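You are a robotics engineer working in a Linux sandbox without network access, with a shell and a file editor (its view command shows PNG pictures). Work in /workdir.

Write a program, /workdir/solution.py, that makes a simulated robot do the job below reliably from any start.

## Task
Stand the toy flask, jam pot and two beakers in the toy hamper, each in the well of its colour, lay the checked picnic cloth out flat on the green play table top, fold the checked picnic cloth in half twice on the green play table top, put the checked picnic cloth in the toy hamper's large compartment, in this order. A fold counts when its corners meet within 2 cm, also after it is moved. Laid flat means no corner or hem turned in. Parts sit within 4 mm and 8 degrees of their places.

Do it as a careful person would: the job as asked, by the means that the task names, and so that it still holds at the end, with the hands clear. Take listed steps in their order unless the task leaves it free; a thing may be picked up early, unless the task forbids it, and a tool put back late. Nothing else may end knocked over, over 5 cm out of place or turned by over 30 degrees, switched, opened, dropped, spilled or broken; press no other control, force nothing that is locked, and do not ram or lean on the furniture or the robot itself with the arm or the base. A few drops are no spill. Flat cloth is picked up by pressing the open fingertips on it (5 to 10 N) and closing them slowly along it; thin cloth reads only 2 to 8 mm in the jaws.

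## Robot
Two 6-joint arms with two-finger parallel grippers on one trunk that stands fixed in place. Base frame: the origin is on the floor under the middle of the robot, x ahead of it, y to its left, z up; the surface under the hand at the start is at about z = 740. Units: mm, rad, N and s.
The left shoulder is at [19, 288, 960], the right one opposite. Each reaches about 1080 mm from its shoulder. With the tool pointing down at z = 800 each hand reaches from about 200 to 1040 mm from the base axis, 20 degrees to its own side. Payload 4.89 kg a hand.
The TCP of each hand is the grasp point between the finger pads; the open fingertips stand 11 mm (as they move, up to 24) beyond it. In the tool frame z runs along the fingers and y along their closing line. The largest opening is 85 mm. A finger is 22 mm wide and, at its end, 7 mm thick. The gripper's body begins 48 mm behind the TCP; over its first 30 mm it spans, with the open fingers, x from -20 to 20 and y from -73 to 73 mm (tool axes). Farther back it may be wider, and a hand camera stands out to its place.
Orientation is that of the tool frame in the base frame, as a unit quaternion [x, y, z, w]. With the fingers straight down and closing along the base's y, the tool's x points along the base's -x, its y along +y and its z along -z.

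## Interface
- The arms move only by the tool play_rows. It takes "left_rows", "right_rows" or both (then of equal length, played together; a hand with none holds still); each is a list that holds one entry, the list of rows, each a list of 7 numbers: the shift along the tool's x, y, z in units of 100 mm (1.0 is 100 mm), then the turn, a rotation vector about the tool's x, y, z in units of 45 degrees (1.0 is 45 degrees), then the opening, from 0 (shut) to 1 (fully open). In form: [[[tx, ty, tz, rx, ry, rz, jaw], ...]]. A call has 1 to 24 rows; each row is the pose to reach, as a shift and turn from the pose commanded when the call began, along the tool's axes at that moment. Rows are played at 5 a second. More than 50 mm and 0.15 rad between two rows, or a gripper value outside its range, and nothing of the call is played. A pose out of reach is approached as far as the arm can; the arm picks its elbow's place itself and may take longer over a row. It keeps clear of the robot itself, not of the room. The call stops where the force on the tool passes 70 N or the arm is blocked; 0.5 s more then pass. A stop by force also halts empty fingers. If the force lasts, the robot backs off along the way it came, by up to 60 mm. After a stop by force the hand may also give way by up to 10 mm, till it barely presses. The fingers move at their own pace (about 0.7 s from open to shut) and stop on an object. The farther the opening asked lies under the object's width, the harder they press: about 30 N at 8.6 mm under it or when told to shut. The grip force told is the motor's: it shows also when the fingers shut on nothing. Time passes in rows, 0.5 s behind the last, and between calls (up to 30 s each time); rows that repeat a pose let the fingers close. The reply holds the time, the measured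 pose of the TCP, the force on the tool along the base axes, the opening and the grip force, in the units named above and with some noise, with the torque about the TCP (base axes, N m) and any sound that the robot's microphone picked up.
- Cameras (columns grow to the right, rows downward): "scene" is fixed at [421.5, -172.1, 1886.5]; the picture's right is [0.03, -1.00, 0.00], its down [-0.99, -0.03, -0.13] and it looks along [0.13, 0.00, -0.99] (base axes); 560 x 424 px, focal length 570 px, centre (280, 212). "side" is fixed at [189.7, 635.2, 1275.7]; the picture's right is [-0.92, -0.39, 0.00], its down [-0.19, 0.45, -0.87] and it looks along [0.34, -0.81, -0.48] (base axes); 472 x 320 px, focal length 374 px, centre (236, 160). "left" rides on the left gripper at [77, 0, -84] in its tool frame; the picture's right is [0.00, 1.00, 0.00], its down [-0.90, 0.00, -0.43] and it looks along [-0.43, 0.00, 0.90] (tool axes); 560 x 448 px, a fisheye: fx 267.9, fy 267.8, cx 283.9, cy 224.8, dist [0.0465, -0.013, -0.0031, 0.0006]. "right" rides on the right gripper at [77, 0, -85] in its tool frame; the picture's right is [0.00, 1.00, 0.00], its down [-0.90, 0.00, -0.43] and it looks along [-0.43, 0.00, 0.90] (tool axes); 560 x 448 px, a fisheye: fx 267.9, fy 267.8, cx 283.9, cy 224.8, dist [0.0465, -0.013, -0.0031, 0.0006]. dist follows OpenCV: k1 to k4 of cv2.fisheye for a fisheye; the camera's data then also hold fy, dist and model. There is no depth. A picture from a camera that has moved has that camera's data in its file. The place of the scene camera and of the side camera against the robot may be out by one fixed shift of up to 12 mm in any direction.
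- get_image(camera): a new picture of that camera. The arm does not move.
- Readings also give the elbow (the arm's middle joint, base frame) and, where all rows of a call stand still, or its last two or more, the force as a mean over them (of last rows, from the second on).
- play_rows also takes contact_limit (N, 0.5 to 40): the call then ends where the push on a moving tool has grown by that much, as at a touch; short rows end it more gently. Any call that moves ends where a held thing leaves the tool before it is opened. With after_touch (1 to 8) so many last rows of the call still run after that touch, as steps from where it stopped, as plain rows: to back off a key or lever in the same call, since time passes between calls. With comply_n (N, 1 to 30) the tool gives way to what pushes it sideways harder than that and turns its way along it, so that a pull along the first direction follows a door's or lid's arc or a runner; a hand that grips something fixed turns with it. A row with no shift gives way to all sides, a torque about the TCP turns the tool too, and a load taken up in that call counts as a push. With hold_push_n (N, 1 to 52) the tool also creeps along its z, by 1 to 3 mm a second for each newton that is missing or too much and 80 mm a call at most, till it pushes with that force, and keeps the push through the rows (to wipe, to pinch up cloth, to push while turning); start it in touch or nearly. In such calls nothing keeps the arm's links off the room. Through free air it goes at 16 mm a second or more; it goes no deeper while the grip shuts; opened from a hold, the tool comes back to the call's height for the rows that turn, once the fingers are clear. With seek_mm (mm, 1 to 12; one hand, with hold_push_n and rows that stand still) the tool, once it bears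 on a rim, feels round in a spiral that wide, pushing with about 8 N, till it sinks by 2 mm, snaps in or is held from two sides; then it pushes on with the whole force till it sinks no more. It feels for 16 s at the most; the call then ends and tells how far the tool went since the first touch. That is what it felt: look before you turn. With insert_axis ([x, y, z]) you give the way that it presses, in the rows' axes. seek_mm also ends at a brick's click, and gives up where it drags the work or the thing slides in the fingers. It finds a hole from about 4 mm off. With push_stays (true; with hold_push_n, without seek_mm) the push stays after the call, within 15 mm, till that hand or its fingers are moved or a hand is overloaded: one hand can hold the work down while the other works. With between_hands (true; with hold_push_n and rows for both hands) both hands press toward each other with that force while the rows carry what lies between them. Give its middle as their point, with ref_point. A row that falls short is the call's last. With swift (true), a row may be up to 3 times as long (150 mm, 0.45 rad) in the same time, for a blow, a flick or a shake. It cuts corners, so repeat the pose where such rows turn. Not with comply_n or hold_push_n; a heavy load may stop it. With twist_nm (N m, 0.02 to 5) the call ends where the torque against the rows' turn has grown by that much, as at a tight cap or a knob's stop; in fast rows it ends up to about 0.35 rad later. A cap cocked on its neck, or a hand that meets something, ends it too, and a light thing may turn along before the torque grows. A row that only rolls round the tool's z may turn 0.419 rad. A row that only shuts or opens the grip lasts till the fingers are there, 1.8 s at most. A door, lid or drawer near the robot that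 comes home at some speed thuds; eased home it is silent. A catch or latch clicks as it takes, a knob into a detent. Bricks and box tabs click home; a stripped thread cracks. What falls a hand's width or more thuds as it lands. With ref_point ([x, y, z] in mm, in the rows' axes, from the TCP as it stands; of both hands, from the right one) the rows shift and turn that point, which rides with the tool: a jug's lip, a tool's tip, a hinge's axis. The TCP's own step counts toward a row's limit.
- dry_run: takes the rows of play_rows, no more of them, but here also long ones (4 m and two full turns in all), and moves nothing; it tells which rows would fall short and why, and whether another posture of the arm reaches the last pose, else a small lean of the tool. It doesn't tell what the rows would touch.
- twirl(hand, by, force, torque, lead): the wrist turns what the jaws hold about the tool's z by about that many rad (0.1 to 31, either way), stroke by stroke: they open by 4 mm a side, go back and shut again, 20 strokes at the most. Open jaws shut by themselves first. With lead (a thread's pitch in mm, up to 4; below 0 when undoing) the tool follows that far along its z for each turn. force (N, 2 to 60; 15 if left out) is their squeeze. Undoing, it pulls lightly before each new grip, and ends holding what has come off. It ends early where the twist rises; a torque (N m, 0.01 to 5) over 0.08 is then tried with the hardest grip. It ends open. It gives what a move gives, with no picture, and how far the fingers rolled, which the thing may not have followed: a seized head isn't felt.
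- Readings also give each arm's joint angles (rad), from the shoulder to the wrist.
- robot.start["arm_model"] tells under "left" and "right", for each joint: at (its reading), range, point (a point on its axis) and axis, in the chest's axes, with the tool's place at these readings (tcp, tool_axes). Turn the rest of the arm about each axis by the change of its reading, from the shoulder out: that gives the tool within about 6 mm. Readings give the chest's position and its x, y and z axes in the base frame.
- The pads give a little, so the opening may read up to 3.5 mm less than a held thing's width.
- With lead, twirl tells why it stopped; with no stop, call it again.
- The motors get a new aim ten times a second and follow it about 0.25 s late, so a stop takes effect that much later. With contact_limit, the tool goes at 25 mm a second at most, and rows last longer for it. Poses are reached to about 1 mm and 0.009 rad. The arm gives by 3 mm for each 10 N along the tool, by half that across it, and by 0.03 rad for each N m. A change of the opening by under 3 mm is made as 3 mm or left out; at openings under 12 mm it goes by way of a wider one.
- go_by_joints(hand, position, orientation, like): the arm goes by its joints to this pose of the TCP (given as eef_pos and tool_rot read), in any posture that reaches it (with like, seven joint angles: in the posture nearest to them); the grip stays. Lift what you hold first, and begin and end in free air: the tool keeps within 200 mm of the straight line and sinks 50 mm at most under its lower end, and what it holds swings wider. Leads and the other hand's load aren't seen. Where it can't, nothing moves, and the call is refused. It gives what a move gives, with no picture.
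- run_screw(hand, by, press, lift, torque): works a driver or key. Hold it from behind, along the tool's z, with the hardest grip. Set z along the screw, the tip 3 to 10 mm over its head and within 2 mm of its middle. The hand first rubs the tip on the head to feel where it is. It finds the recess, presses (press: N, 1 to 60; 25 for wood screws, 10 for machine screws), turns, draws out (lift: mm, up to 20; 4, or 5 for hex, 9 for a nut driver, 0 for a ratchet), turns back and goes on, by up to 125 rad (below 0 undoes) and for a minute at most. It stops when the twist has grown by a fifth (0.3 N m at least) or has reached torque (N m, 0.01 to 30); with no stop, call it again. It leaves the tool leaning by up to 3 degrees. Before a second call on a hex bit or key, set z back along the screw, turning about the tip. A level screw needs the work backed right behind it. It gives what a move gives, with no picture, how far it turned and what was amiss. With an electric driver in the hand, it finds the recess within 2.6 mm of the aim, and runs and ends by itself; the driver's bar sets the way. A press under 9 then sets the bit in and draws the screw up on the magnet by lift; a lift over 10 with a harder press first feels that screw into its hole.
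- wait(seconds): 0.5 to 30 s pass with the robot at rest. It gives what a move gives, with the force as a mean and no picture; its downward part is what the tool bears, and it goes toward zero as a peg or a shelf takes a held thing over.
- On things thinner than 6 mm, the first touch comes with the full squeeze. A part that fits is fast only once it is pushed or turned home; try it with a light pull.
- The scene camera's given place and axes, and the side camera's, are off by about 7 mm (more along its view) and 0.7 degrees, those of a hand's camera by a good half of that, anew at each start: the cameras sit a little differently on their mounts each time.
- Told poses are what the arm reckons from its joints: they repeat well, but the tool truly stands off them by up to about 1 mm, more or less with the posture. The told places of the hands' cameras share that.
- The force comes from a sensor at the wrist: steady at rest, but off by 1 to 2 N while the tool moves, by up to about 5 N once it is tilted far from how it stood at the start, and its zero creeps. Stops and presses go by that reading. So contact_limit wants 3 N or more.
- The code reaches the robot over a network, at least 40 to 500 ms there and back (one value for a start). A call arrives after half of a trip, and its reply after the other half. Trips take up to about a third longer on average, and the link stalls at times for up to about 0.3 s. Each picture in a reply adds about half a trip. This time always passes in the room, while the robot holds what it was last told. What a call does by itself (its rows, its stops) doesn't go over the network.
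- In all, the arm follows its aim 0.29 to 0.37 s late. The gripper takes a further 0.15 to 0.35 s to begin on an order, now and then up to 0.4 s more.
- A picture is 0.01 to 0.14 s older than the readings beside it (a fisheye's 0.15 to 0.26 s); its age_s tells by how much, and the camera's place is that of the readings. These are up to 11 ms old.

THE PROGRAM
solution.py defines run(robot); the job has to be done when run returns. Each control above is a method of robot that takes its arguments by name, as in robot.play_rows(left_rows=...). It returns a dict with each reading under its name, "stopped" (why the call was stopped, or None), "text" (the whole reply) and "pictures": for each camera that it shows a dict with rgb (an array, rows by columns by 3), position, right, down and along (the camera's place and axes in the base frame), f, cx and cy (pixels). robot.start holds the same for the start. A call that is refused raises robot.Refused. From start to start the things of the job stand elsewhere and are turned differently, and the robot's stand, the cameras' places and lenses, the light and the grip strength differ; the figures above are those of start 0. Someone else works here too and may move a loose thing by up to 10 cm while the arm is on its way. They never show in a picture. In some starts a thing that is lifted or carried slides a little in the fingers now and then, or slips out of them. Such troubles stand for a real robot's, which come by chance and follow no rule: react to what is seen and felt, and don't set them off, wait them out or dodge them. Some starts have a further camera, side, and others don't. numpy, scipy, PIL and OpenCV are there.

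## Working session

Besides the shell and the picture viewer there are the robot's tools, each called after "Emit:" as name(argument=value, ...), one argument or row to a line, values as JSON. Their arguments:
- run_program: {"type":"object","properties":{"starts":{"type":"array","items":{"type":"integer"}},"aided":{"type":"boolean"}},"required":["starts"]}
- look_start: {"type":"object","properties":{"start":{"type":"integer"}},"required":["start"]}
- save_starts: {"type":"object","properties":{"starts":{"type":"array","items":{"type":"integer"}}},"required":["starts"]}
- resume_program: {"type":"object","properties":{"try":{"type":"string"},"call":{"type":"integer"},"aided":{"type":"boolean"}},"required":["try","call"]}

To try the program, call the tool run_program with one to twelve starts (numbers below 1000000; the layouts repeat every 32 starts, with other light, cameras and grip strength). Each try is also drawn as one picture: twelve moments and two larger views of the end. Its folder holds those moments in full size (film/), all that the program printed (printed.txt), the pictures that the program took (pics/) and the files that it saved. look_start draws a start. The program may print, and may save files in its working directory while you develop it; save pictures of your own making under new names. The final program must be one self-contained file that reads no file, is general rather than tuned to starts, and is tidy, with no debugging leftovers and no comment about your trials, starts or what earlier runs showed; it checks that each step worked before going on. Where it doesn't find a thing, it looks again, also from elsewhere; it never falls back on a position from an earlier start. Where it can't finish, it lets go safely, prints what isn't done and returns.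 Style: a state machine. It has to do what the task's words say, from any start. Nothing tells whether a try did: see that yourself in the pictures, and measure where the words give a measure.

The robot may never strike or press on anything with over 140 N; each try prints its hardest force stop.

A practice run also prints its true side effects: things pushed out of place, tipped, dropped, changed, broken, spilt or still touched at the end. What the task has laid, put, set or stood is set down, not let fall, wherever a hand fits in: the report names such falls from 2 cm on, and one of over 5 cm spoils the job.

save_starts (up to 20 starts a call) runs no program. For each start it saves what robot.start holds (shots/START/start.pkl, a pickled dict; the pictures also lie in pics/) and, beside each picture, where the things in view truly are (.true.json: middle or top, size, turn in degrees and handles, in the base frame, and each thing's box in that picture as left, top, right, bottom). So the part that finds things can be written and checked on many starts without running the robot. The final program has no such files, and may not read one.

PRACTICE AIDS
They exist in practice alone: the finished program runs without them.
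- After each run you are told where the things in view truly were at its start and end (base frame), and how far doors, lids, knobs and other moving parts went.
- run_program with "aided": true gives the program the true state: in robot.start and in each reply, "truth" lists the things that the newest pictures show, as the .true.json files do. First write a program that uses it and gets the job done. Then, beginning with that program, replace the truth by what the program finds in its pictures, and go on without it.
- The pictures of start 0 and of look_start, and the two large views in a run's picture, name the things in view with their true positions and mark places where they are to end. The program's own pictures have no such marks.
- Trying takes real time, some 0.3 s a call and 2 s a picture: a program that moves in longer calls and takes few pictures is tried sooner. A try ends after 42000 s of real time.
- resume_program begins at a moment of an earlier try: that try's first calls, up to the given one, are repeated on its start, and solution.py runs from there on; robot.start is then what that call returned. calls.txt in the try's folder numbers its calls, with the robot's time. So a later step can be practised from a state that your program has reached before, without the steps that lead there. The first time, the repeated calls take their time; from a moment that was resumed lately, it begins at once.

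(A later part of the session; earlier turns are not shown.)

```bash
cd /workdir/dev; sed -n 280,625p p6_job.py
```

```text
    def feel_for_well(self, seated, above, reach):
        """Lowers the toy gently, on the spot and then that far round it, till it sinks past the well's rim."""
        arms, rim = self.arms, (WELL_RIM_Z + 5 - HAMPER_FLOOR_Z) * UP
        arms.move({RIGHT: seated.shifted(above)}, {RIGHT: seated.shifted(rim + 4 * UP)}, step=25)
        for offset in (np.zeros(2), *reach * heading(np.arange(5) * 0.8 * np.pi + reach)):
            aim = seated.shifted(at(offset, 0))
            arms.move({RIGHT: aim.shifted(rim)}, {}, {RIGHT: aim.shifted(-6 * UP)}, step=5, contact_limit=4)
            print("set", arms.pose(RIGHT).tip - seated.tip)  #DBG
            if arms.pose(RIGHT).tip[2] < seated.tip[2] + 7:
                return True
            arms.move({RIGHT: aim.shifted(rim)})
        return False

    def stand_up(self, sighting):
        """Stands a fallen toy on a bare part of the table; where that is out of reach, first lays it more handily."""
        room = self.room
        view = self.look_at(sighting.middle, 260)
        sighting = find_toy(view, sighting.toy, room.table, room.hamper)
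        if sighting is None or sighting.upright:
            return
        grid = Map(room.table, TABLE_HALF - 20, 5.0)
        bare = np.pad(view.sample([view.green], grid.points)[0] > 0.5, 1).astype(np.uint8)
        spots = grid.points[::5, ::5][cv2.distanceTransform(bare, cv2.DIST_L2, 3)[1:-1:5, 1:-1:5] * grid.pitch > 55]
        spots = spots[np.argsort(norm(spots - sighting.middle) + norm(spots[:, :2] - HANDY_PLACE))[:12], None]
        yaws = np.array([0.0, 0.6, -0.6, 1.2, -1.2, 1.8, -1.8, 2.4, -2.4])
        homeward = bearing(ARM_BASE[RIGHT] - sighting.middle) + yaws[:5]
        held, place = self.take_toy(sighting, lambda held: held.standing(spots, yaws), lambda held: held.lying(spots, homeward))
        self.travel({RIGHT: place(held).shifted(25 * UP)})
        self.toy_taken_at = place(self.after_sliding(held, self.arms.look()))
        self.put_toy_back()

    def put_toy_back(self):
        place, self.toy_taken_at = self.toy_taken_at, None
        if place and self.arms.width(RIGHT) > place.opening + 1:
            if norm((self.arms.pose(RIGHT).tip - place.tip)[:2]) > 15:
                self.travel({RIGHT: place.shifted(20 * UP)}, TRAVEL_Z + 15)
            self.arms.move({RIGHT: place.shifted(6 * UP)}, {RIGHT: place.shifted(-8 * UP)}, step=5, contact_limit=4)
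            self.release_toy()

    def release_toy(self):
        self.toy_taken_at = None
        pose = self.arms.pose(RIGHT).but(opening=self.arms.width(RIGHT) + 9)
        self.arms.move({RIGHT: pose}, {}, {RIGHT: pose.shifted(60 * UP)}, step=25)

    # ------------------------------------------------------------------------------------ handling the cloth

    def see_cloth(self):
        """Looks at the cloth and chooses the step that its shape calls for."""
        room = self.room
        self.cloth = cloth = self.find_cloth(360 if self.folds_begun else 440)
        if self.folds_begun == 2 and room.hamper.beyond(HAMPER_HALF, cloth.centre) < 0:
            return State.CHECK
        for folds in range(self.folds_begun, 0, -1):
            if self.is_folded(cloth, folds) and (self.cloth_steps_done > folds or self.is_neat(cloth, folds)):
                self.cloth_steps_done = 1 + folds
                ready = self.strip().overhang.min() > self.overhang - 5 and self.is_lined_up()
                return (State.FOLD_TWICE, State.PACK)[folds - 1] if ready else State.SLIDE
        self.folds_begun, self.cloth_steps_done = 0, 0
        return self.flattening_step()

    def find_cloth(self, distance):
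        """The cloth as it lies now, seen whole from above."""
        room = self.room
        for spot in room.table.world([(-40, -150), (0, 130), (100, -250), (-150, -250), (150, 200)]):
            for _ in range(3):
                view = self.look_at(at(spot if self.cloth_place is None else self.cloth_place, TABLE_Z), distance)
                room.table = find_near_edge(view, room.table)
                cloth = Cloth(view, room.table, room.hamper)
                self.cloth_place = cloth.centre if cloth.seen else None
                print("SEE", TS(), *(("share %.2f" % cloth.share, cloth.whole, cloth.sides.round(), "unev %.1f" % cloth.unevenness) if cloth.seen else ()))  #DBG
                if not cloth.seen or cloth.whole:
                    break
                distance += 40
            if cloth.seen:
                return cloth
        raise Trouble("the cloth is not in sight")

    def look_beside(self):
        """A second view from a little beside the last one, to tell heights by."""
        poses = self.arms.pose(RIGHT).shifted(at(90 * heading(np.pi * np.array([0.5, -0.5, 1.0, 0.0])), 0))
        self.travel({RIGHT: poses[np.argmax(np.minimum(self.room.slack(RIGHT, poses), 2 * Room.SPARE))]})
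        return self.arms.look()

    def holding(self):
        return [hand for hand in HANDS if self.arms.asked[hand] == 0 and self.arms.width(hand) > 0.4]

    def reach_cloth(self, poses):
        """Takes the hands to the cloth and, if it lies spread or folded, makes sure that it is still there."""
        self.travel(poses)
        if self.cloth.unevenness < 14 and self.cloth.has_moved(self.arms.look()):
            raise Trouble("the cloth has been moved")

    def pinch(self, grips, push, upright=False):
        """Presses the open fingertips on the cloth and shuts them slowly, so that a ridge rises between them.

        For a ridge that stays upright, the jaws clamp it only once the fingertips are just off the table.
        """
        arms = self.arms
        self.reach_cloth(poses_of(grips))
        for wider in (0, 8, 16):
            opening = wider + float(max(grip.pose.opening for grip in grips.values()))
            if wider:
                arms.move(*({hand: grip.pose.but(opening=opening).shifted(rise * UP) for hand, grip in grips.items()}
                            for rise in (10, 10, 0)))
            openings = [opening] * 5 + list(np.linspace(opening, 12, int(opening) // 6)[1:]) + [0.0] * 2 * (not upright)
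            now = arms.poses(grips)
            with suppress(Trouble):
                arms.move(*({hand: now[hand].but(opening=jaw).shifted(grip.shift * (1 - jaw / opening))
                             for hand, grip in grips.items()} for jaw in openings), hold_push_n=push + wider / 4)
            W = [arms.width(hand) for hand in grips]  #DBG
            eased = {hand: pose.shifted((2 + ARM_GIVE * push) * UP) for hand, pose in arms.poses(grips).items()}
            with suppress(Trouble):
                arms.move(eased, {hand: pose.but(opening=0.0) for hand, pose in eased.items()}, step=3, hold=1)
            print("pinched", W, [(hand[0], arms.width(hand), round(arms.pose(hand).tip[2] - 740, 1), round(float(norm(grips[hand].pose.lean)), 1)) for hand in grips])  #DBG
            grips = {hand: grip for hand, grip in grips.items() if hand not in self.holding()}
            if not grips:
                return
        raise Trouble("the pinch missed the cloth")

    def carry(self, stations, step, **options):
        self.arms.move(*stations, step=step, hold=1, **options)
        if len(self.holding()) < len(stations[0]):
            raise Trouble("the cloth has slipped out of the jaws")

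    def open_out(self, outward, stroke):
        """Opens the jaws while they press on the cloth, which spreads the ridge; the hands give way outward."""
        poses, openings = self.arms.poses(outward), np.array([13, 13, 13, 13, 13, 20, 27, 34, 41, 48, 48])
        stations = [{hand: pose.but(opening=jaw).shifted(at(stroke * jaw / openings[-1] * heading(outward[hand]), 0))
                     for hand, pose in poses.items()} for jaw in openings]
        self.arms.move(stations[0], hold=1)
        self.arms.move(*stations[1:], hold_push_n=5)
        print("opened", [(round(self.arms.pose(h).tip[2] - 740, 1), self.arms.readings[h + "_contact_force"][2]) for h in outward])  #DBG
        self.lift(outward, 40, openings[-1])

    def lay(self, plan):
        self.arms.move(*plan.lay[:-1], step=30)
        self.arms.move(plan.lay[-1], step=8)
        SNAP(self, "laid")  #DBG
        outward = {hand: grip.outward + plan.swing for hand, grip in plan.grips.items()}
        self.tried = [np.array([plan.lay[-1][hand].tip[:2] + 60 * heading(way) for hand, way in outward.items()])]
        self.cloth_place = plan.goal.world((-CLOTH_SIDE / 2, 0))
        self.smoothed, self.uncurled = [], []
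        self.open_out(outward, CORNER_HOLD.stroke)

    def put_cloth_down(self):
        """Lowers lifted cloth onto the table; a hand that has lost its hold goes along."""
        arms, room = self.arms, self.room
        for attempt in range(3):
            poses = arms.poses()
            tips = np.array([poses[hand].tip for hand in self.holding()]).reshape(-1, 3)
            if np.all(tips[:, 2] < TABLE_Z + 25):
                return
            ways = ([{hand: room.reaching(hand, poses[hand].shifted(shift)) for hand in HANDS if arms.asked[hand] == 0}
                     for shift in shifts] for shifts in room.ways_down(tips))
            for stations in islice((way for way in ways if room.is_clear(poses, way)), attempt, attempt + 1):
                self.cloth_place = next(iter(stations[-1].values())).tip[:2]
                with suppress(Trouble):
                    arms.move(*stations, step=25)

    # ------------------------------------------------------------------------------------ laying it flat

    def lay_flat(self):
        cloth = self.cloth
        self.shares.append(cloth.share)
        stuck = len(self.shares) > 3 and max(self.shares[-3:]) < min(self.shares[-4] + 0.05, 0.85)
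        best = (-np.inf,)
        choices = [(promise - self.drawbacks(corners), corners) for promise, corners in self.choices(cloth, stuck)]
        for promise, corners in sorted(choices, key=lambda choice: -choice[0]):
            if promise > best[0]:
                for plan in self.spreading_plans(cloth, corners):
                    best = max(best, (promise - 0.25 * plan.cost, plan, corners), key=lambda entry: entry[0])
        if len(best) == 1:
            raise Trouble("no corner of the cloth can be reached")
        _, plan, corners = best
        print("CHOSE", [(TID(k.point), int(np.degrees(k.angle)), round(k.sureness, 1)) for k in corners], "d %d" % norm(corners[0].point - corners[-1].point), "merit %.1f cost %.1f swing %.1f lead %d" % (best[0], plan.cost, plan.swing, np.degrees(plan.goal.yaw)), "out", [int(np.degrees(wrap(g.outward + plan.swing - plan.goal.yaw))) for g in plan.grips.values()], "of", [(TID(k.point), round(k.sureness, 1)) for k in cloth.corners if k.sureness > .2 or TID(k.point) != "-"])  #DBG
        self.tried.append(np.array([corner.point for corner in corners]))
        self.pinch(plan.grips, 6)
        self.carry(plan.carry[:1], 38)
        if cloth.share < 0.75:
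            self.shake(plan.grips, plan.goal.yaw - plan.swing)
        self.carry(plan.carry[1:], 38)
        if len(corners) == 1:
            self.shares = []
        elif not self.is_taut_hem(corners):
            plan = self.stretch(plan, corners)
        self.lay(plan)
        return State.SEE_CLOTH

    def is_true_hem(self, corners):
        return corners[1].sureness > 0.5 or self.cloth.share > 0.75

    def is_taut_hem(self, corners):
        """Two corners have no slack between them if they are a side's length apart, or nearly so on smoothed cloth."""
        least = 0.87 if self.cloth.share > 0.85 else 0.97
        return norm(corners[0].point - corners[1].point) > least * CLOTH_SIDE and corners[1].sureness > 0.5

    def is_wide(self, cloth):
        """Small ripples spoil the folds, so at first the outline has to hold the whole area of the cloth."""
        return cloth.share > 1.005 - 0.015 * ramp(self.visits[State.LAY_FLAT], 8, 20)

    def is_flat(self, cloth):
        """The outline is the whole square out to its corners, and no stripe is missing along any side."""
        return (self.is_wide(cloth) and cloth.unevenness < 15 and not self.turned_corners(cloth) and np.all(np.abs(cloth.sides - CLOTH_SIDE) < 11)
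                and all(cloth.stripes_along(side)[1][-1] > CLOTH_SIDE - 1 for side in range(4)))

    def turned_corners(self, cloth, least=9.5):
        """The corners of the outline's box that the cloth falls short of by that much."""
        return [corner for corner in cloth.box if -cloth.depth(corner) > least]

    def choices(self, cloth, stuck):
        """Corners to take, singly or in pairs with the truer one first, each choice with how much it promises.

        Hung by one corner, a heap comes down as a kite with its side corners tucked under. Hung by its apex and a
        shoulder, the kite comes down with a whole hem showing, and hung by the ends of that hem it comes down flat.
        """
        doubled = cloth.share < 0.6 and cloth.unevenness < 26
        for corner in cloth.corners:
            yield 0.15 + 0.6 * corner.sureness + norm(corner.point - cloth.centre) / 600 - 0.8 * ramp(cloth.share, 0.4, 0.5), (corner,)
        if stuck or doubled:
            return
        length, shoulders = cloth.shoulders()
        for apex, shoulder, width in shoulders:
            yield ramp(length / CLOTH_SIDE, 1.0, 1.17) * (1.3 + width / 200), (apex, shoulder)
        for pair in permutations(cloth.corners, 2):
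            other, surer = sorted(pair, key=lambda corner: corner.sureness)
            span = norm(surer.point - other.point) / CLOTH_SIDE
            if 0.55 < span < 1.1:
                trust = 1.0 + surer.sureness + 0.8 * other.sureness + 0.5 * ramp(span, 0.93, 0.99)
                yield cloth.hem_between(*pair) * ramp(span, 0.35, 0.9) * trust, (surer, other)

    def drawbacks(self, corners):
        """What speaks against a choice: it has just been made, or it holds corners that are turned in.

        The table's edge combs out only the hem that trails, so the hems of a spread cloth take turns at that.
        """
        spread = self.cloth.share > 0.8
        repeats = sum(len(points) == len(corners) and all(norm(points - corner.point).min() < 45 + 25 * spread for corner in corners)
                      for points in self.tried)
        turned = sum(norm(corner.point - point) < 45 for corner, point in product(corners, self.turned_corners(self.cloth)))
        return 1.1 * repeats + 0.5 * turned if spread else 0.6 * repeats

    def spreading_plans(self, cloth, corners):
        room, origin = self.room, np.mean([corner.point for corner in corners], axis=0)
        if len(corners) == 1:
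            start, hold = Frame(origin, bearing(-corners[0].sides.sum(axis=0))), CORNER_HOLD
        else:
            line = corners[0].point - corners[1].point
            start = Frame(origin, bearing(left_of(line) * (1 if left_of(line) @ (origin - cloth.centre) > 0 else -1)))
            span = max(norm(line), CLOTH_SIDE)
            hold = hem_hold(span, 0.0, start.local(corners[0].point)[1], self.is_true_hem(corners))
            if not self.is_taut_hem(corners):
                hold = hold._replace(widen=span - norm(line), dip=0.0)
        for order in permutations(corners):
            sites = {hand: corner_sites(cloth, corner, room.hamper, start.yaw, len(corners) == 2)
                     for hand, corner in zip((RIGHT, LEFT), order)}
            plan = room.plan_on_table(room.grips(sites, CORNER_PINCH), start, hold)
            if plan:
                yield plan

    def shake(self, hands, lead):
        """Shakes the hanging cloth, well above the toys, so that its bunches fall open."""
        poses = self.arms.poses(hands)
        for rise, way in product((90, 40), (-1, 1)):
            low, high = ({hand: self.room.reaching(hand, pose.shifted(shift)) for hand, pose in poses.items()}
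                         for shift in (rise * UP, at(way * 70 * heading(lead), rise + 80)))
            if self.room.is_clear(self.arms.poses(), [low, high]):
                SNAP(self, "unshaken")  #DBG
                self.carry([low], 38)
                self.carry([high, high, low, low] * 3 + [high, low] * 3 + [low] * 2, 130, swift=True)
                self.carry([poses], 20)
                SNAP(self, "shaken")  #DBG
                return

    def stretch(self, plan, corners):
        """Draws the hands apart till the held edge is taut, which tells its length, and plans anew how to lay it."""
        arms, room, poses = self.arms, self.room, self.arms.poses()
        line = poses[LEFT].tip - poses[RIGHT].tip
        for span, left_part in product(CLOTH_SIDE * np.array([1.16, 1.05, 0.95, 0.85]), (0.5, 0.2, 0.8)):
            wider = unit(line) * max(span - norm(line), 0)
            apart = {hand: room.reaching(hand, poses[hand].shifted(wider * part))
                     for hand, part in zip(HANDS, (left_part, left_part - 1))}
            if room.is_clear(poses, [apart]):
                break
        else:
            raise Trouble("there is no room to stretch the cloth")
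        closer = {hand: pose.shifted(-SIDE[hand] * 8 * unit(line)) for hand, pose in poses.items()}
        if room.is_clear(poses, [closer]):
            arms.move(closer)
        taut = arms.move(apart, step=4, contact_limit=3.5)
        poses = arms.poses()
        line, middle = poses[LEFT].tip - poses[RIGHT].tip, (poses[LEFT].tip + poses[RIGHT].tip) / 2
        print("stretched", taut, int(norm(line)), int(span), [arms.width(hand) for hand in HANDS]); SNAP(self, "taut")  #DBG
        if len(self.holding()) < 2 or not taut and norm(line) > 1.1 * CLOTH_SIDE:
            raise Trouble("the hands do not hold one edge of the cloth")
        arms.move({hand: pose.shifted(-SIDE[hand] * 4 * unit(line)) for hand, pose in poses.items()})
        grips = {hand: Grip(arms.pose(hand), grip.outward + plan.swing) for hand, grip in plan.grips.items()}
        start = Frame(middle[:2] + 20 * heading(plan.goal.yaw), plan.goal.yaw)
        span = norm(line) + sum(10 + 3 * grip.draw for grip in plan.grips.values())
        surer_side = left_of(heading(plan.goal.yaw - plan.swing)) @ (corners[0].point - corners[1].point)
        hold = hem_hold(span, 0.0, surer_side, self.is_true_hem(corners))._replace(lead=plan.goal.yaw, keenness=0.25)
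        if better := room.plan_on_table([grips], start, hold):
            self.carry(better.carry, 30)
            return better
        excess = max(norm(plan.lay[0][LEFT].tip - plan.lay[0][RIGHT].tip) - norm(line) + 8, 0)
        lay = [shifted(station, {hand: -SIDE[hand] * excess / 2 * unit(line) for hand in HANDS}) for station in plan.lay]
        if not room.is_clear(arms.poses(), lay):
            raise Trouble("there is no room to lay the cloth")
        return plan._replace(lay=lay)

    def flaws(self):
        """The sides of a spread cloth that are yet to be drawn taut, each as its two ends and a shift for the whole.

        Ridges shorten a side. A hem at the table's edge is drawn in by the opposite side.
        """
        cloth, table = self.cloth, self.room.table
        if cloth.share < 0.78 or cloth.unevenness > 32:
            return []
        ends = np.stack([cloth.tips, np.roll(cloth.tips, -1, axis=0)], axis=1)
        lengths = np.clip(norm(ends[:, 1] - ends[:, 0]), cloth.sides - 4, cloth.sides)
        flaws = [(ends[side], np.zeros(2)) for side in np.argsort(lengths) if lengths[side] < CLOTH_SIDE - (9 if self.is_wide(cloth) else 4)]
        if table.local(cloth.outline)[:, 0].min() < 4 - TABLE_HALF[0]:
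            flaws.insert(0, (ends[table.local(ends.mean(axis=1))[:, 0].argmax()], 30 * heading(table.yaw)))
        return [flaw for flaw in flaws if sum(norm(flaw[0].mean(axis=0) - place) < 80 for place in self.smoothed) < 2]

    def curls(self):
        """The corners of a spread cloth that fall short and are yet to be swept out."""
        if self.cloth.share < 0.85 or self.cloth.unevenness > 32:
            return []
        return [corner for corner in self.turned_corners(self.cloth, 6.0)
                if all(norm(corner - place) > 80 for place in self.uncurled)]

    def flattening_step(self):
        if self.flaws():
            return State.SMOOTH
        if self.curls():
            return State.UNCURL
        self.cloth_steps_done = int(self.is_flat(self.cloth))
        return State.FOLD_ONCE if self.cloth_steps_done else State.LAY_FLAT

    def smooth(self):
        """Presses a fingertip on each end of a side, or else of a line farther in, and draws the two apart."""
        (one, other), shift = self.flaws()[0]
        cloth, middle, along = self.cloth, (one + other) / 2, unit(other - one)
        self.smoothed.append(middle)
        for inset in (16, 40, 70, 100):
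            line = middle + inset * unit(cloth.centre - middle) + np.arange(-170, 171)[:, None] * along
```

```bash
cd /workdir/dev; cat p5_plan.py
```

```text
# ---------------------------------------------------------------------------------------- planning

Site = namedtuple("Site", "point outward cost draw", defaults=(0.0,))
Plan = namedtuple("Plan", "grips carry lay swing goal cost")


class Grip(namedtuple("Grip", "pose outward cost draw", defaults=(0.0, 0.0))):
    """Where open fingertips touch down on the cloth, and how far the hand draws inward while they shut."""

    @property
    def shift(self):
        return at(-self.draw * heading(self.outward), 0.0)


def poses_of(grips):
    return {hand: grip.pose for hand, grip in grips.items()}


class Room:
    """What the arms have to keep clear of, and poses and ways that do so."""

    SPARE = 4.0
    LEANS = np.arange(-0.8, 0.81, 0.1)

    def __init__(self, table, hamper):
        self.table, self.hamper = table, hamper
        self.loose, self.stood = {}, []

    @property
    def compartment(self):
        return Frame(self.hamper.world(COMPARTMENT), self.hamper.yaw)

    def in_well(self, toy):
        return Sighting(toy, at(self.hamper.world(toy.well), HAMPER_FLOOR_Z + toy.height / 2), UP)

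    def slack(self, hand, pose):
        """How far the arm is, in this pose, from its limits and from anything in the room."""
        posture = Posture(hand, pose)
        balls, index = posture.balls, np.arange(len(Posture.RADII))
        (x, y), z = np.moveaxis(self.table.local(balls), -1, 0), balls[..., 2]
        gaps = [TABLE_HALF[0] + GAP_TO_BACK_WALL - x,
                TABLE_HALF[1] + y + np.where(z - Posture.RADII > SILL_Z, GAP_TO_SIDE_WALL, GAP_TO_SILL),
                np.where(index < Posture.FINGERTIPS, np.inf, np.hypot(*np.maximum([z - TABLE_Z, -TABLE_HALF[0] - x], 0))),
                np.where(index < Posture.HAND_AND_WRIST, norm(np.maximum(np.abs(balls[..., :2]) - CHEST_HALF, 0)), np.inf)]
        local = self.hamper.local(balls)
        blocks = [(norm(np.maximum(np.abs(local - middle) - half, 0)), HAMPER_RIM_Z) for middle, half in HAMPER_WALLS]
        for thing in [*self.loose.values(), *map(self.in_well, self.stood)]:
            toy = thing.toy
            radius, rise = (toy.radius, toy.height / 2) if thing.upright else (toy.height / 2, toy.radius)
            blocks.append((np.maximum(norm((balls - thing.middle)[..., :2]) - radius, 0), thing.middle[2] + rise))
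        gaps += [np.hypot(beside, np.maximum(z - top, 0)) - 18 * (index >= Posture.HAND) for beside, top in blocks]
        return np.minimum(posture.slack, np.min(np.min(gaps, axis=0) - Posture.RADII, axis=-1))

    def reaching(self, hand, pose):
        """The pose, leaned no more than it takes to reach it and clear the walls."""
        if self.slack(hand, pose) >= 2 * self.SPARE:
            return pose
        leaned = pose.but(lean=pose.lean + self.extra_leans(hand, pose.tip))
        return leaned[np.argmax(np.minimum(self.slack(hand, leaned), 2 * self.SPARE))]

    def extra_leans(self, hand, point):
        away = bearing(point - ARM_BASE[hand])
        ways = heading(np.array([away, *self.table.yaw - np.pi * np.array([0.25, 0.5, 0.0, 1.0]), away + np.pi]))
        return (np.arange(0.0, 1.21, 0.1)[:, None, None] * ways).reshape(-1, 2)

    def viewpoint(self, target, distance, yaw=0.1, aslant=0.1):
        """A pose from which the right hand's camera sees the target."""
        poses = Pose(target, yaw, self.extra_leans(RIGHT, target))
        poses = poses.shifted(-poses.rot @ (distance * unit([-aslant, 0.0, 1.0]) + CAMERA_MOUNT))
        return poses[np.argmax(np.minimum(self.slack(RIGHT, poses), 2 * self.SPARE))]

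    def is_clear(self, poses, stations):
        """Whether the way through the stations is free; arms that start in a tight spot may not go deeper."""
        path = path_through(poses, [{}, *stations], 25.0)
        gap = gap_between(*(Posture(hand, path[hand]).balls for hand in HANDS)) - self.SPARE
        slacks = [gap, *(self.slack(hand, path[hand]) for hand in HANDS)]
        return all(slack.min() >= min(0.0, slack[0] - 2) for slack in slacks)

    def way(self, poses, goals, height):
        """Stations that take the hands up, across at the height and down to their goals without meeting."""
        park = {hand: {hand: PARKED[hand].but(opening=poses[hand].opening)} for hand in HANDS}
        single = {hand: {hand: goals[hand]} if hand in goals else {} for hand in HANDS}
        orders = ([goals], [single[RIGHT], single[LEFT]], [single[LEFT], single[RIGHT]],
                  [park[LEFT], single[RIGHT], single[LEFT]], [park[RIGHT], single[LEFT], single[RIGHT]],
                  [{**park[LEFT], **park[RIGHT]}, goals])
        for legs, level in product(orders, (height, height + 70)):
            now, stations = dict(poses), []
            for leg in filter(None, legs):
                for part in (0.0, 0.5, 1.0):
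                    between = {hand: Pose(*Pose.split(now[hand].numbers * (1 - part) + goal.numbers * part))
                               for hand, goal in leg.items()}
                    stations.append({hand: self.reaching(hand, pose.shifted(UP * max(level - pose.tip[2], 0)))
                                     for hand, pose in between.items()})
                stations.append(leg)
                now.update(leg)
            if self.is_clear(poses, stations):
                return stations
        return None

    def ways_down(self, tips):
        """Series of shifts that bring cloth held at these tips onto a free part of the table, the simplest first."""
        def is_free(points, margin):
            return max(self.table.beyond(TABLE_HALF, points).max(), -self.hamper.beyond(HAMPER_HALF, points).min()) < -margin

        height = tips[:, 2].min() - TABLE_Z
        spots = self.table.world(list(product(range(-130, 131, 65), range(-280, 41, 40))))
        if height < 130 and is_free(tips, 5):
            yield [(12 - height) * UP]
        for spot in sorted(spots, key=lambda spot: norm(spot - HANDY_PLACE)):
            across, rise = spot - tips[:, :2].mean(axis=0), max(300 - height, 0)
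            if is_free(tips[:, :2] + across, 90):
                yield [rise * UP, at(across, rise), at(across, 12 - height)]

    def level_poses(self, hand, point, yaw, opening):
        """Poses whose level jaws touch down at the point, and a cost for each: endless where it isn't free."""
        leans = self.LEANS[:, None] * heading(yaw)
        ahead, rise = 8 * unit(leans) * ramp(norm(leans), 0.0, 0.2)[:, None], FINGER_HALF_WIDTH * np.sin(norm(leans))
        poses = Pose(point + at(ahead, rise), yaw, leans, opening)
        return poses, np.where(self.slack(hand, poses) >= self.SPARE, norm(leans) + norm(leans) ** 2, np.inf)

    def side_by_side(self, choices):
        """The cheapest poses, out of each hand's choices, that keep clear of each other, and their cost."""
        costs = sum(np.ix_(*(cost for _, cost in choices.values())))
        if len(choices) == 2 and np.isfinite(costs.min()):
            one, other = (Posture(hand, poses).balls for hand, (poses, _) in choices.items())
            costs = np.where(gap_between(one[:, None], other) >= 4 * self.SPARE, costs, np.inf)
        best = np.unravel_index(costs.argmin(), costs.shape)
        return {hand: poses[index] for (hand, (poses, _)), index in zip(choices.items(), best)}, costs.min()

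    def grips(self, sites, opening):
        """The ways for the hands to pinch, each at one of its sites, cheapest first."""
        choices = {hand: [] for hand in sites}
        for hand in sites:
            for site, flip in product(sites[hand], (-0.5, 0.5)):
                away = bearing(site.point - ARM_BASE[hand])
                yaw = away + wrap(site.outward + flip * np.pi - away)
                poses, costs = self.level_poses(hand, site.point, yaw, opening)
                if np.isfinite(costs.min()) and self.table.beyond(TABLE_HALF, site.point) < -18:
                    choices[hand].append((site, (poses, costs + site.cost + 0.02 * abs(yaw - away))))
        ways = []
        for chosen in product(*choices.values()):
            poses, cost = self.side_by_side({hand: choice for hand, (_, choice) in zip(sites, chosen)})
            if np.isfinite(cost):
                ways.append({hand: Grip(poses[hand], site.outward, cost / len(sites), site.draw)
                             for hand, (site, _) in zip(sites, chosen)})
        return sorted(ways, key=lambda way: sum(grip.cost for grip in way.values()))

    def slides(self, spots, start, goal):
        """Ways, each with its cost, in which open fingertips on these spots of the cloth slide it from frame to frame.

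        The fingers spread a little on the way, which keeps the cloth taut, and they turn it away from the table's edge.
        """
        swing, pair = goal.yaw - start.yaw, len(spots) == 2
        for hands, yaws in product(permutations(HANDS) if pair else [[RIGHT]],
                                   product(np.arange(-2, 2.1, 1 if pair else 0.25) * np.pi, repeat=len(spots))):
            stations, cost = [], 0.0
            for part in np.linspace(0, 1, 2 + int(3 * abs(swing))):
                detour = 35 * min(abs(swing), 1.0) * np.sin(np.pi * part) * heading(self.table.yaw)
                frame = Frame(start.origin + (goal.origin - start.origin) * part + detour, start.yaw + swing * part)
                points = at(frame.world(np.array(spots) * (1 + 0.02 * abs(swing) * part)), TABLE_Z + 2)
                poses, leaning = self.side_by_side({hand: self.level_poses(hand, point, frame.yaw + yaw, 60.0)
                                                    for hand, point, yaw in zip(hands, points, yaws)})
                stations.append({hand: poses[hand].but(tip=at(point, poses[hand].tip[2])) for hand, point in zip(hands, points)})
                cost += leaning + sum(0.01 * abs(pose.yaw) for pose in poses.values())
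                if np.isinf(cost):
                    break
            else:
                if self.is_clear({**PARKED, **stations[0]}, stations):
                    yield cost, stations

    def stations(self, route):
        """How much the hands' leans have to differ from the route's, endlessly if that won't do, and its stations.

        A hand keeps one lean while it scoops, and its lower finger passes the table's edge where the route has it.
        """
        steps, best = [step for part in route for step in part], dict.fromkeys(HANDS, (np.inf, []))
        ahead = heading(self.table.yaw)
        for hand, back, share, flip in product(HANDS, (0.0, 0.15, 0.25, 0.35), (1.0, 0.85, 0.7), (0.0, -np.pi, np.pi)):
            cost, poses = 0.05 * abs(flip) + 1.5 * (1 - share) + back, []
            for ideal in (step.pose(hand, self.table, flip) for step in steps):
                if cost >= best[hand][0]:
                    break
                if len(poses) < len(route.enter) + len(route.shut):
                    pose = ideal.but(lean=share * ideal.lean - back * ahead)
                    shift = at(-1.3 * back * max(TABLE_Z + 8 - ideal.lower_pad[2], 0) * ahead, 0)
                else:
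                    pose, shift = ideal if self.slack(hand, ideal) >= 0 else self.reaching(hand, ideal), 0
                poses.append(pose.shifted(ideal.lower_pad - pose.lower_pad + shift))
                cost += 2 * norm(pose.lean - ideal.lean) / len(steps) if self.slack(hand, poses[-1]) >= -2 else np.inf
            best[hand] = min(best[hand], (cost, poses), key=lambda entry: entry[0])
        stations = (dict(zip(HANDS, pair)) for pair in zip(*(poses for _, poses in best.values())))
        return sum(cost for cost, _ in best.values()), Route(*(list(islice(stations, len(part))) for part in route))

    def places(self, hold, tips):
        """Frames, each with a cost, in which the cloth fits on the table and the tips reach, now and next time."""
        origins = Map(self.table, TABLE_HALF, 12.0).points[..., :2].reshape(-1, 1, 2)
        border, places = np.vstack([spaced(np.array(hold.footprint), 30.0), hold.footprint]), []
        border = np.vstack([border, border.mean(axis=0)])
        for yaw in self.table.yaw + np.radians((0, 15) if hold.dip else np.arange(-180, 180, 15)):
            points = origins + rotated(border, yaw)
            crowding = np.maximum(self.table.beyond(TABLE_HALF - 30, points), -self.hamper.beyond(HAMPER_HALF + 45, points))
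            cost = (np.maximum(crowding.max(axis=1), 0) / 24) ** 3 + hold.keenness * abs(wrap(yaw - hold.lead))
            cost += norm(points.mean(axis=1) - HANDY_PLACE) / 500
            cost += 2 * ramp(norm(origins + rotated(hold.next_grips, yaw) - ARM_BASE[LEFT][:2]).min(axis=1), 930, 1030)
            for (hand, tip), back in product(tips.items(), (0,) if hold.dip else (0, hold.slope[0][0])):
                spots = origins[:, 0] + rotated(tip - (back, 0), yaw)
                distance, (x, y) = norm(spots - ARM_BASE[hand][:2]), self.table.local(spots).T
                cost += 0.3 * ramp(distance, 950, 1090) if back else 1.3 * ramp(distance, 900, 1100)
                cost[(distance > 1090) | (x > TABLE_HALF[0] - 45) | (y < 70 - TABLE_HALF[1])] = np.inf
            for _ in range(3):
                best = cost.argmin()
                places.append((cost[best], Frame(origins[best, 0], yaw)))
                cost[norm(origins[:, 0] - origins[best]) < 20] = np.inf
        return [place for place in places if place[0] < 6]

    def track(self, goal, hold, tips):
        """The frames and heights that held cloth is drawn through to the goal.

        With a dip, the free hem first hangs below the table's near edge, which combs it backward.
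        """
        if not hold.dip:
            return [(Frame(goal.world((-back, 0)), goal.yaw), height) for back, height in hold.slope]
        landing = [(back, height) for back, height in hold.slope if height < hold.dip]
        track = self.track(goal, Hold(landing, 0), tips)
        while self.table.local(track[0][0].world(tips))[:, 0].max() > -TABLE_HALF[0] - 40:
            (origin, yaw), _ = track[0]
            bend = np.clip(self.table.yaw - yaw, -0.12, 0.12)
            track.insert(0, (Frame(origin - 20 * heading(yaw + bend / 2), yaw + bend), hold.dip))
        return [(track[0][0], hold.slope[0][1]), *track[:-len(landing):3], *track[-len(landing):]]

    def carrying(self, grips, start, goal, hold):
        """The plan that takes the pinched cloth from the start frame to the goal frame, or None."""
        spots = {hand: start.local(grip.pose.tip + grip.shift) for hand, grip in grips.items()}
        wide = {hand: hold.widened(spot) for hand, spot in spots.items()}
        track, floor = self.track(goal, hold, list(wide.values())), floor_under(goal.origin, self.hamper)
        first, top = track[0]
        first_swing = wrap(first.yaw - start.yaw)
        swing = first_swing + goal.yaw - first.yaw
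        choices = {}
        for hand, grip in grips.items():
            yaw = grip.pose.yaw + swing
            poses = Pose(at(goal.world(wide[hand]), floor + track[-1][1] + FINGER_HALF_WIDTH * np.sin(np.abs(self.LEANS))),
                         yaw, self.LEANS[:, None] * heading(yaw), 0.0)
            cost = 0.5 * norm(poses.lean) + 0.6 * norm(poses.lean - rotated(grip.pose.lean, swing))
            opened = poses.but(opening=44.0).shifted(at(hold.stroke * heading(grip.outward + swing), 0))
            choices[hand] = poses, np.where(np.minimum(self.slack(hand, poses), self.slack(hand, opened)) >= 1, cost, np.inf)
        ends, cost = self.side_by_side(choices)
        if np.isinf(cost):
            return None

        def station(frame, tips, height, part=1.0):
            turned = frame.yaw - first.yaw + first_swing
            return {hand: self.reaching(hand, Pose(
                at(frame.world(tips[hand]), floor + height), grip.pose.yaw + turned,
                rotated(grip.pose.lean * (1 - part) + rotated(ends[hand].lean, -swing) * part, turned), 0.0))
                for hand, grip in grips.items()}

        carry = [station(Frame(start.origin + (first.origin - start.origin) * part, first.yaw - first_swing * (1 - part)),
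                         spots, top, part) for part in np.linspace(0, 1, 5)]
        lay = [station(frame, wide, height) for frame, height in track[:-1]] + [ends]
        if not self.is_clear({**PARKED, **poses_of(grips)}, carry + lay):
            return None
        return Plan(grips, carry, lay, swing, goal, cost)

    def plan(self, ways, start, places, hold):
        """The cheapest plan out of the ways to grip and the places to lay the cloth, or None."""
        tries = []
        for grips, (cost, goal) in product(ways, places):
            swing = wrap(goal.yaw - start.yaw)
            line = bearing(grips[RIGHT].pose.tip - grips[LEFT].pose.tip) + swing if len(grips) == 2 else -1.0
            rolls = [bearing(goal.origin - ARM_BASE[hand][:2]) - grip.pose.yaw - swing for hand, grip in grips.items()]
            if -2.6 < line < 0.6 and np.max(np.abs(rolls)) < np.pi:
                tries.append((cost + sum(grip.cost for grip in grips.values()) + 0.1 * abs(swing), grips, goal))
        best, failures = None, Counter()
        for cost, grips, goal in sorted(tries, key=lambda entry: entry[0]):
            if best and cost > best.cost - 0.15 or sum(failures.values()) > 160:
                break
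            if failures[id(grips)] < 12 and failures[id(goal)] < 4:
                plan = self.carrying(grips, start, goal, hold)
                if plan and (not best or cost + plan.cost < best.cost):
                    best = plan._replace(cost=cost + plan.cost)
                failures.update((id(grips), id(goal)))
        return best

    def plan_on_table(self, ways, start, hold):
        """The cheapest plan that lays the cloth on the table: over its edge, else down a long or a short slope."""
        plans, plain = [], hold._replace(dip=0.0)
        kinds = [(plain, 1.5), (plain._replace(slope=np.array(hold.slope) * (0.82, 1.0)), 2.0)]
        for kind, cost in [(hold, 0.0), *kinds] if hold.dip else [(kind, cost - 1.5) for kind, cost in kinds]:
            if ways and not any(plan.cost < cost + 1.0 for plan in plans):
                tips = {hand: hold.widened(start.local(grip.pose.tip)) for hand, grip in ways[0].items()}
                plan = self.plan(ways, start, self.places(kind, tips), kind)
                plans += [plan._replace(cost=plan.cost + cost)] if plan else []
        return min(plans, key=lambda plan: plan.cost, default=None)


class Hold(namedtuple("Hold", "slope stroke footprint next_grips lead keenness widen dip",
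                      defaults=((), [(0, 0)], 0.0, 0.25, 0.0, 0.0))):
    """How held cloth comes down, in a frame at the held corner, hem or fold with x the way that it is drawn.

    The slope lists the tips' distances back from the end and their heights. The hands move apart by widen
    before it, and outward by the stroke as they open. The lead is the heading that suits best, and the
    keenness is what each rad off it costs.
    """

    def widened(self, tip):
        return tip + (0, np.sign(tip[1]) * self.widen / 2)


HANDY_PLACE = np.array([620.0, -100.0])
LANDING = [(30, 38), (-10, 30), (0, 6)]
CORNER_HOLD = Hold([(410, 380), *LANDING], 27, [(20, 0), (-260, 100), (-390, 0), (-260, -100)], [(-45, 0)], 2.0)
HALF_CLOTH = CLOTH_SIDE / 2 * np.array([(0, -1), (0, 1), (-1, 1), (-1, -1)])
FOLD_HOLD = Hold([(200, 150), (200, 124), (140, 98), (60, 48), (0, 5)], 0, HALF_CLOTH, side_middles(HALF_CLOTH)[::2], dip=65.0)


def hem_hold(span, widen, surer_side, true_hem):
    """Both hands on one edge. Unless they are a side's length apart, some cloth lies beyond the less sure corner.

    A true hem is best drawn over the table's edge; any other edge may be a fold with more cloth ahead of it.
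    """
    skew = np.arccos(min(CLOTH_SIDE / span, 1.0))
    beyond = 0.8 * (CLOTH_SIDE * (np.cos(skew) + np.sin(skew)) - span)
    left, right = (span / 2 + (beyond if way * surer_side < 0 else 0.0) for way in (1, -1))
    front, back = 25 if true_hem else 65, -4 - CLOTH_SIDE * np.cos(skew)
    footprint = np.array([(front, -span / 2), (front, span / 2), (back, left), (back, -right)])
    return Hold([(310, 290), (300, 245), (160, 125), *LANDING], 27, footprint, side_middles(footprint),
                keenness=1.0 if true_hem else 0.25, widen=widen, dip=120.0 * true_hem)


def corner_sites(cloth, corner, hamper, lead, paired):
    """Where to pinch with both fingertips on the cloth next to a corner: across either edge, or along the middle.

    A hem held at both ends is best pinched along its length, for a flap that leads the way is apt to turn under.
    """
    middle, sites = unit(corner.sides.sum(axis=0)), []
    for inward in (*(unit(middle - side * (side @ middle)) for side in corner.sides), middle):
        if inward is middle:
            spots, cost = corner.point + (CORNER_INSET + np.arange(8, 24, 3)[:, None]) * middle, 0.5 * ramp(corner.angle, 0.9, 1.4)
        else:
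            along = unit(middle - inward * (inward @ middle))
            spots, cost = corner.point + CORNER_INSET * inward + np.arange(14, 40, 3)[:, None] * along, 0.0
        leading = -inward @ heading(lead)
        cost, draw = cost + (1.4 * abs(leading) if paired else 0.4 * (1 - leading)), paired * CORNER_PINCH / 4 * (1 - leading ** 2)
        for index, spot in enumerate(spots):
            if cloth.depth(spot + 26 * inward) > 7 and cloth.depth(spot - 22 * inward) > 2:
                sites.append(Site(at(spot, floor_under(spot, hamper) + 5), bearing(-inward), cost + 0.12 * index, draw))
                break
    return sites


class Step(namedtuple("Step", "tips height roll lean opening", defaults=(0.0, SIDE_LEAN, 0.0))):
    """Both hands as they lean in to hold a cloth's side edges by their faces; the roll turns the held end over.

    The tips are given in the table's frame, the left one first.
    """

    def pose(self, hand, table, flip):
        """A flip of half a turn changes only the side that the hand's camera is on."""
        tips = table.world(self.tips)
        across = unit(tips[0] - tips[1])
        return Pose(at(tips[HANDS.index(hand)], TABLE_Z + self.height), bearing(-left_of(across)) + flip + SIDE[hand] * self.roll,
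                    -SIDE[hand] * self.lean * across, self.opening)

    def opened(self, opening, out=0.0, up=0.0):
        """The step with the jaws opened away from the lower fingertips, and these moved out and up."""
        inward, rise = rotated((opening / 2, -13 * (opening / FULL_OPENING) ** 2), self.lean)
        return self._replace(tips=self.tips + (out - inward) * OUTWARD, height=self.height + up + rise, opening=opening)

    def leaving(self, rise):
        """Steps that draw the lower fingertips out from under the cloth, with the upper ones well clear of it."""
        return [self.opened(13.0, 3), self.opened(34.0, 3), self.opened(34.0, 19, rise), self.opened(34.0, 32, rise + 35)]


Route = namedtuple("Route", "enter shut lift land leave")
OUTWARD = np.array([(0.0, 1.0), (0.0, -1.0)])


class Strip(namedtuple("Strip", "near far")):
    """Folded cloth at the table's near edge: its near and its far corners in the table's frame, the left ones first."""

    @classmethod
    def of(cls, corners):
        return cls(*(end[np.argsort(-end[:, 1])] for end in corners[np.argsort(corners[:, 0])].reshape(2, 2, 2)))

    @property
    def overhang(self):
        return -TABLE_HALF[0] - self.near[:, 0]

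    def tips(self, inset):
        part = (-TABLE_HALF[0] - GRIP_OFF_EDGE - self.near[:, :1]) / (self.far - self.near)[:, :1]
        return self.near + part * (self.far - self.near) - inset * OUTWARD

    def scoop(self, inset, widest):
        """Steps that bring the lower fingertips under the side edges, and steps that raise them as the jaws shut."""
        held = Step(self.tips(inset), 1.0)
        return ([held.opened(widest, out, up) for out, up in ((inset + 11, 13), (inset + 11, -18), (0, -18))],
                [held.opened(opening, 0, max(-0.35 * opening, -18)) for opening in (*np.arange(widest - 6, 13, -6), 14.0, 0.0)])

    def folding(self, drawn):
        """The route that lays the near end on the far one, once the cloth is drawn that far toward the robot."""
        tips, along = self.tips(11), unit(self.far - self.near)
        beyond_tips = (tips - self.near)[:, :1] - 4 + drawn / 30
        start, end = tips - (drawn, 0), self.far - 11 * OUTWARD - along * beyond_tips - (drawn, 0)
        rising = [(-0.06, 50, 0.4, 0.85)] if drawn else [(0.03, 18, 0.25, 0.8), (0.16, 56, 0.8, 0.9)]
        lift, land = ([Step(start + part * (end - start) - 3 * np.sin(roll) * OUTWARD, height, roll, lean)
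                       for part, height, roll, lean in half] for half in (
            [*rising, (0.33, 105, 1.3, 1.1), (0.5, norm(end - start).mean() / 2 - 14, np.pi / 2, 1.1)],
            [(0.67, 105, 1.85, 1.1), (0.85, 52, 2.35, 0.95), (0.96, 24, 2.9, 0.8), (1.0, 11, np.pi, 0.8)]))
        return Route(*self.scoop(11, 50.0), lift, land, land[-1].leaving(2))

    def packing(self, place):
        """The route that hangs the cloth by its near end and draws it over the far rim into the compartment's frame.

        The rim combs the free corners backward. The hands come a little closer, since rolling them stretches the
        cloth between their fingertips.
        """
        tips = self.tips(18 + 5)
        length, across = np.mean(self.far[:, 0] - tips[:, 0]), norm(tips[0] - tips[1]) / 2 * OUTWARD
        behind, over, short, end = (place.world(across + (x, 0)) for x in (114, 40, -20, CLOTH_SIDE / 4 - length))
        lift = [Step(tips, 12), Step(tips + (10, 0), 30, 0.3, 0.85), Step(tips + (70, 0), 120, 0.8, 1.0),
                Step(tips + (110, 0), length + 50, 0.9, 1.0), Step(behind, length + 50, 0.9, 1.0)]
        land = [Step(behind, length + 12, 0.9, 1.0), Step(over, 102, 0.7, 0.9), Step(short, 55, 0.35),
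                Step(end + 2 * OUTWARD, 15, 0.0, 0.55)]
        return Route(*self.scoop(18, 68.0), lift, land, land[-1].leaving(16))
```

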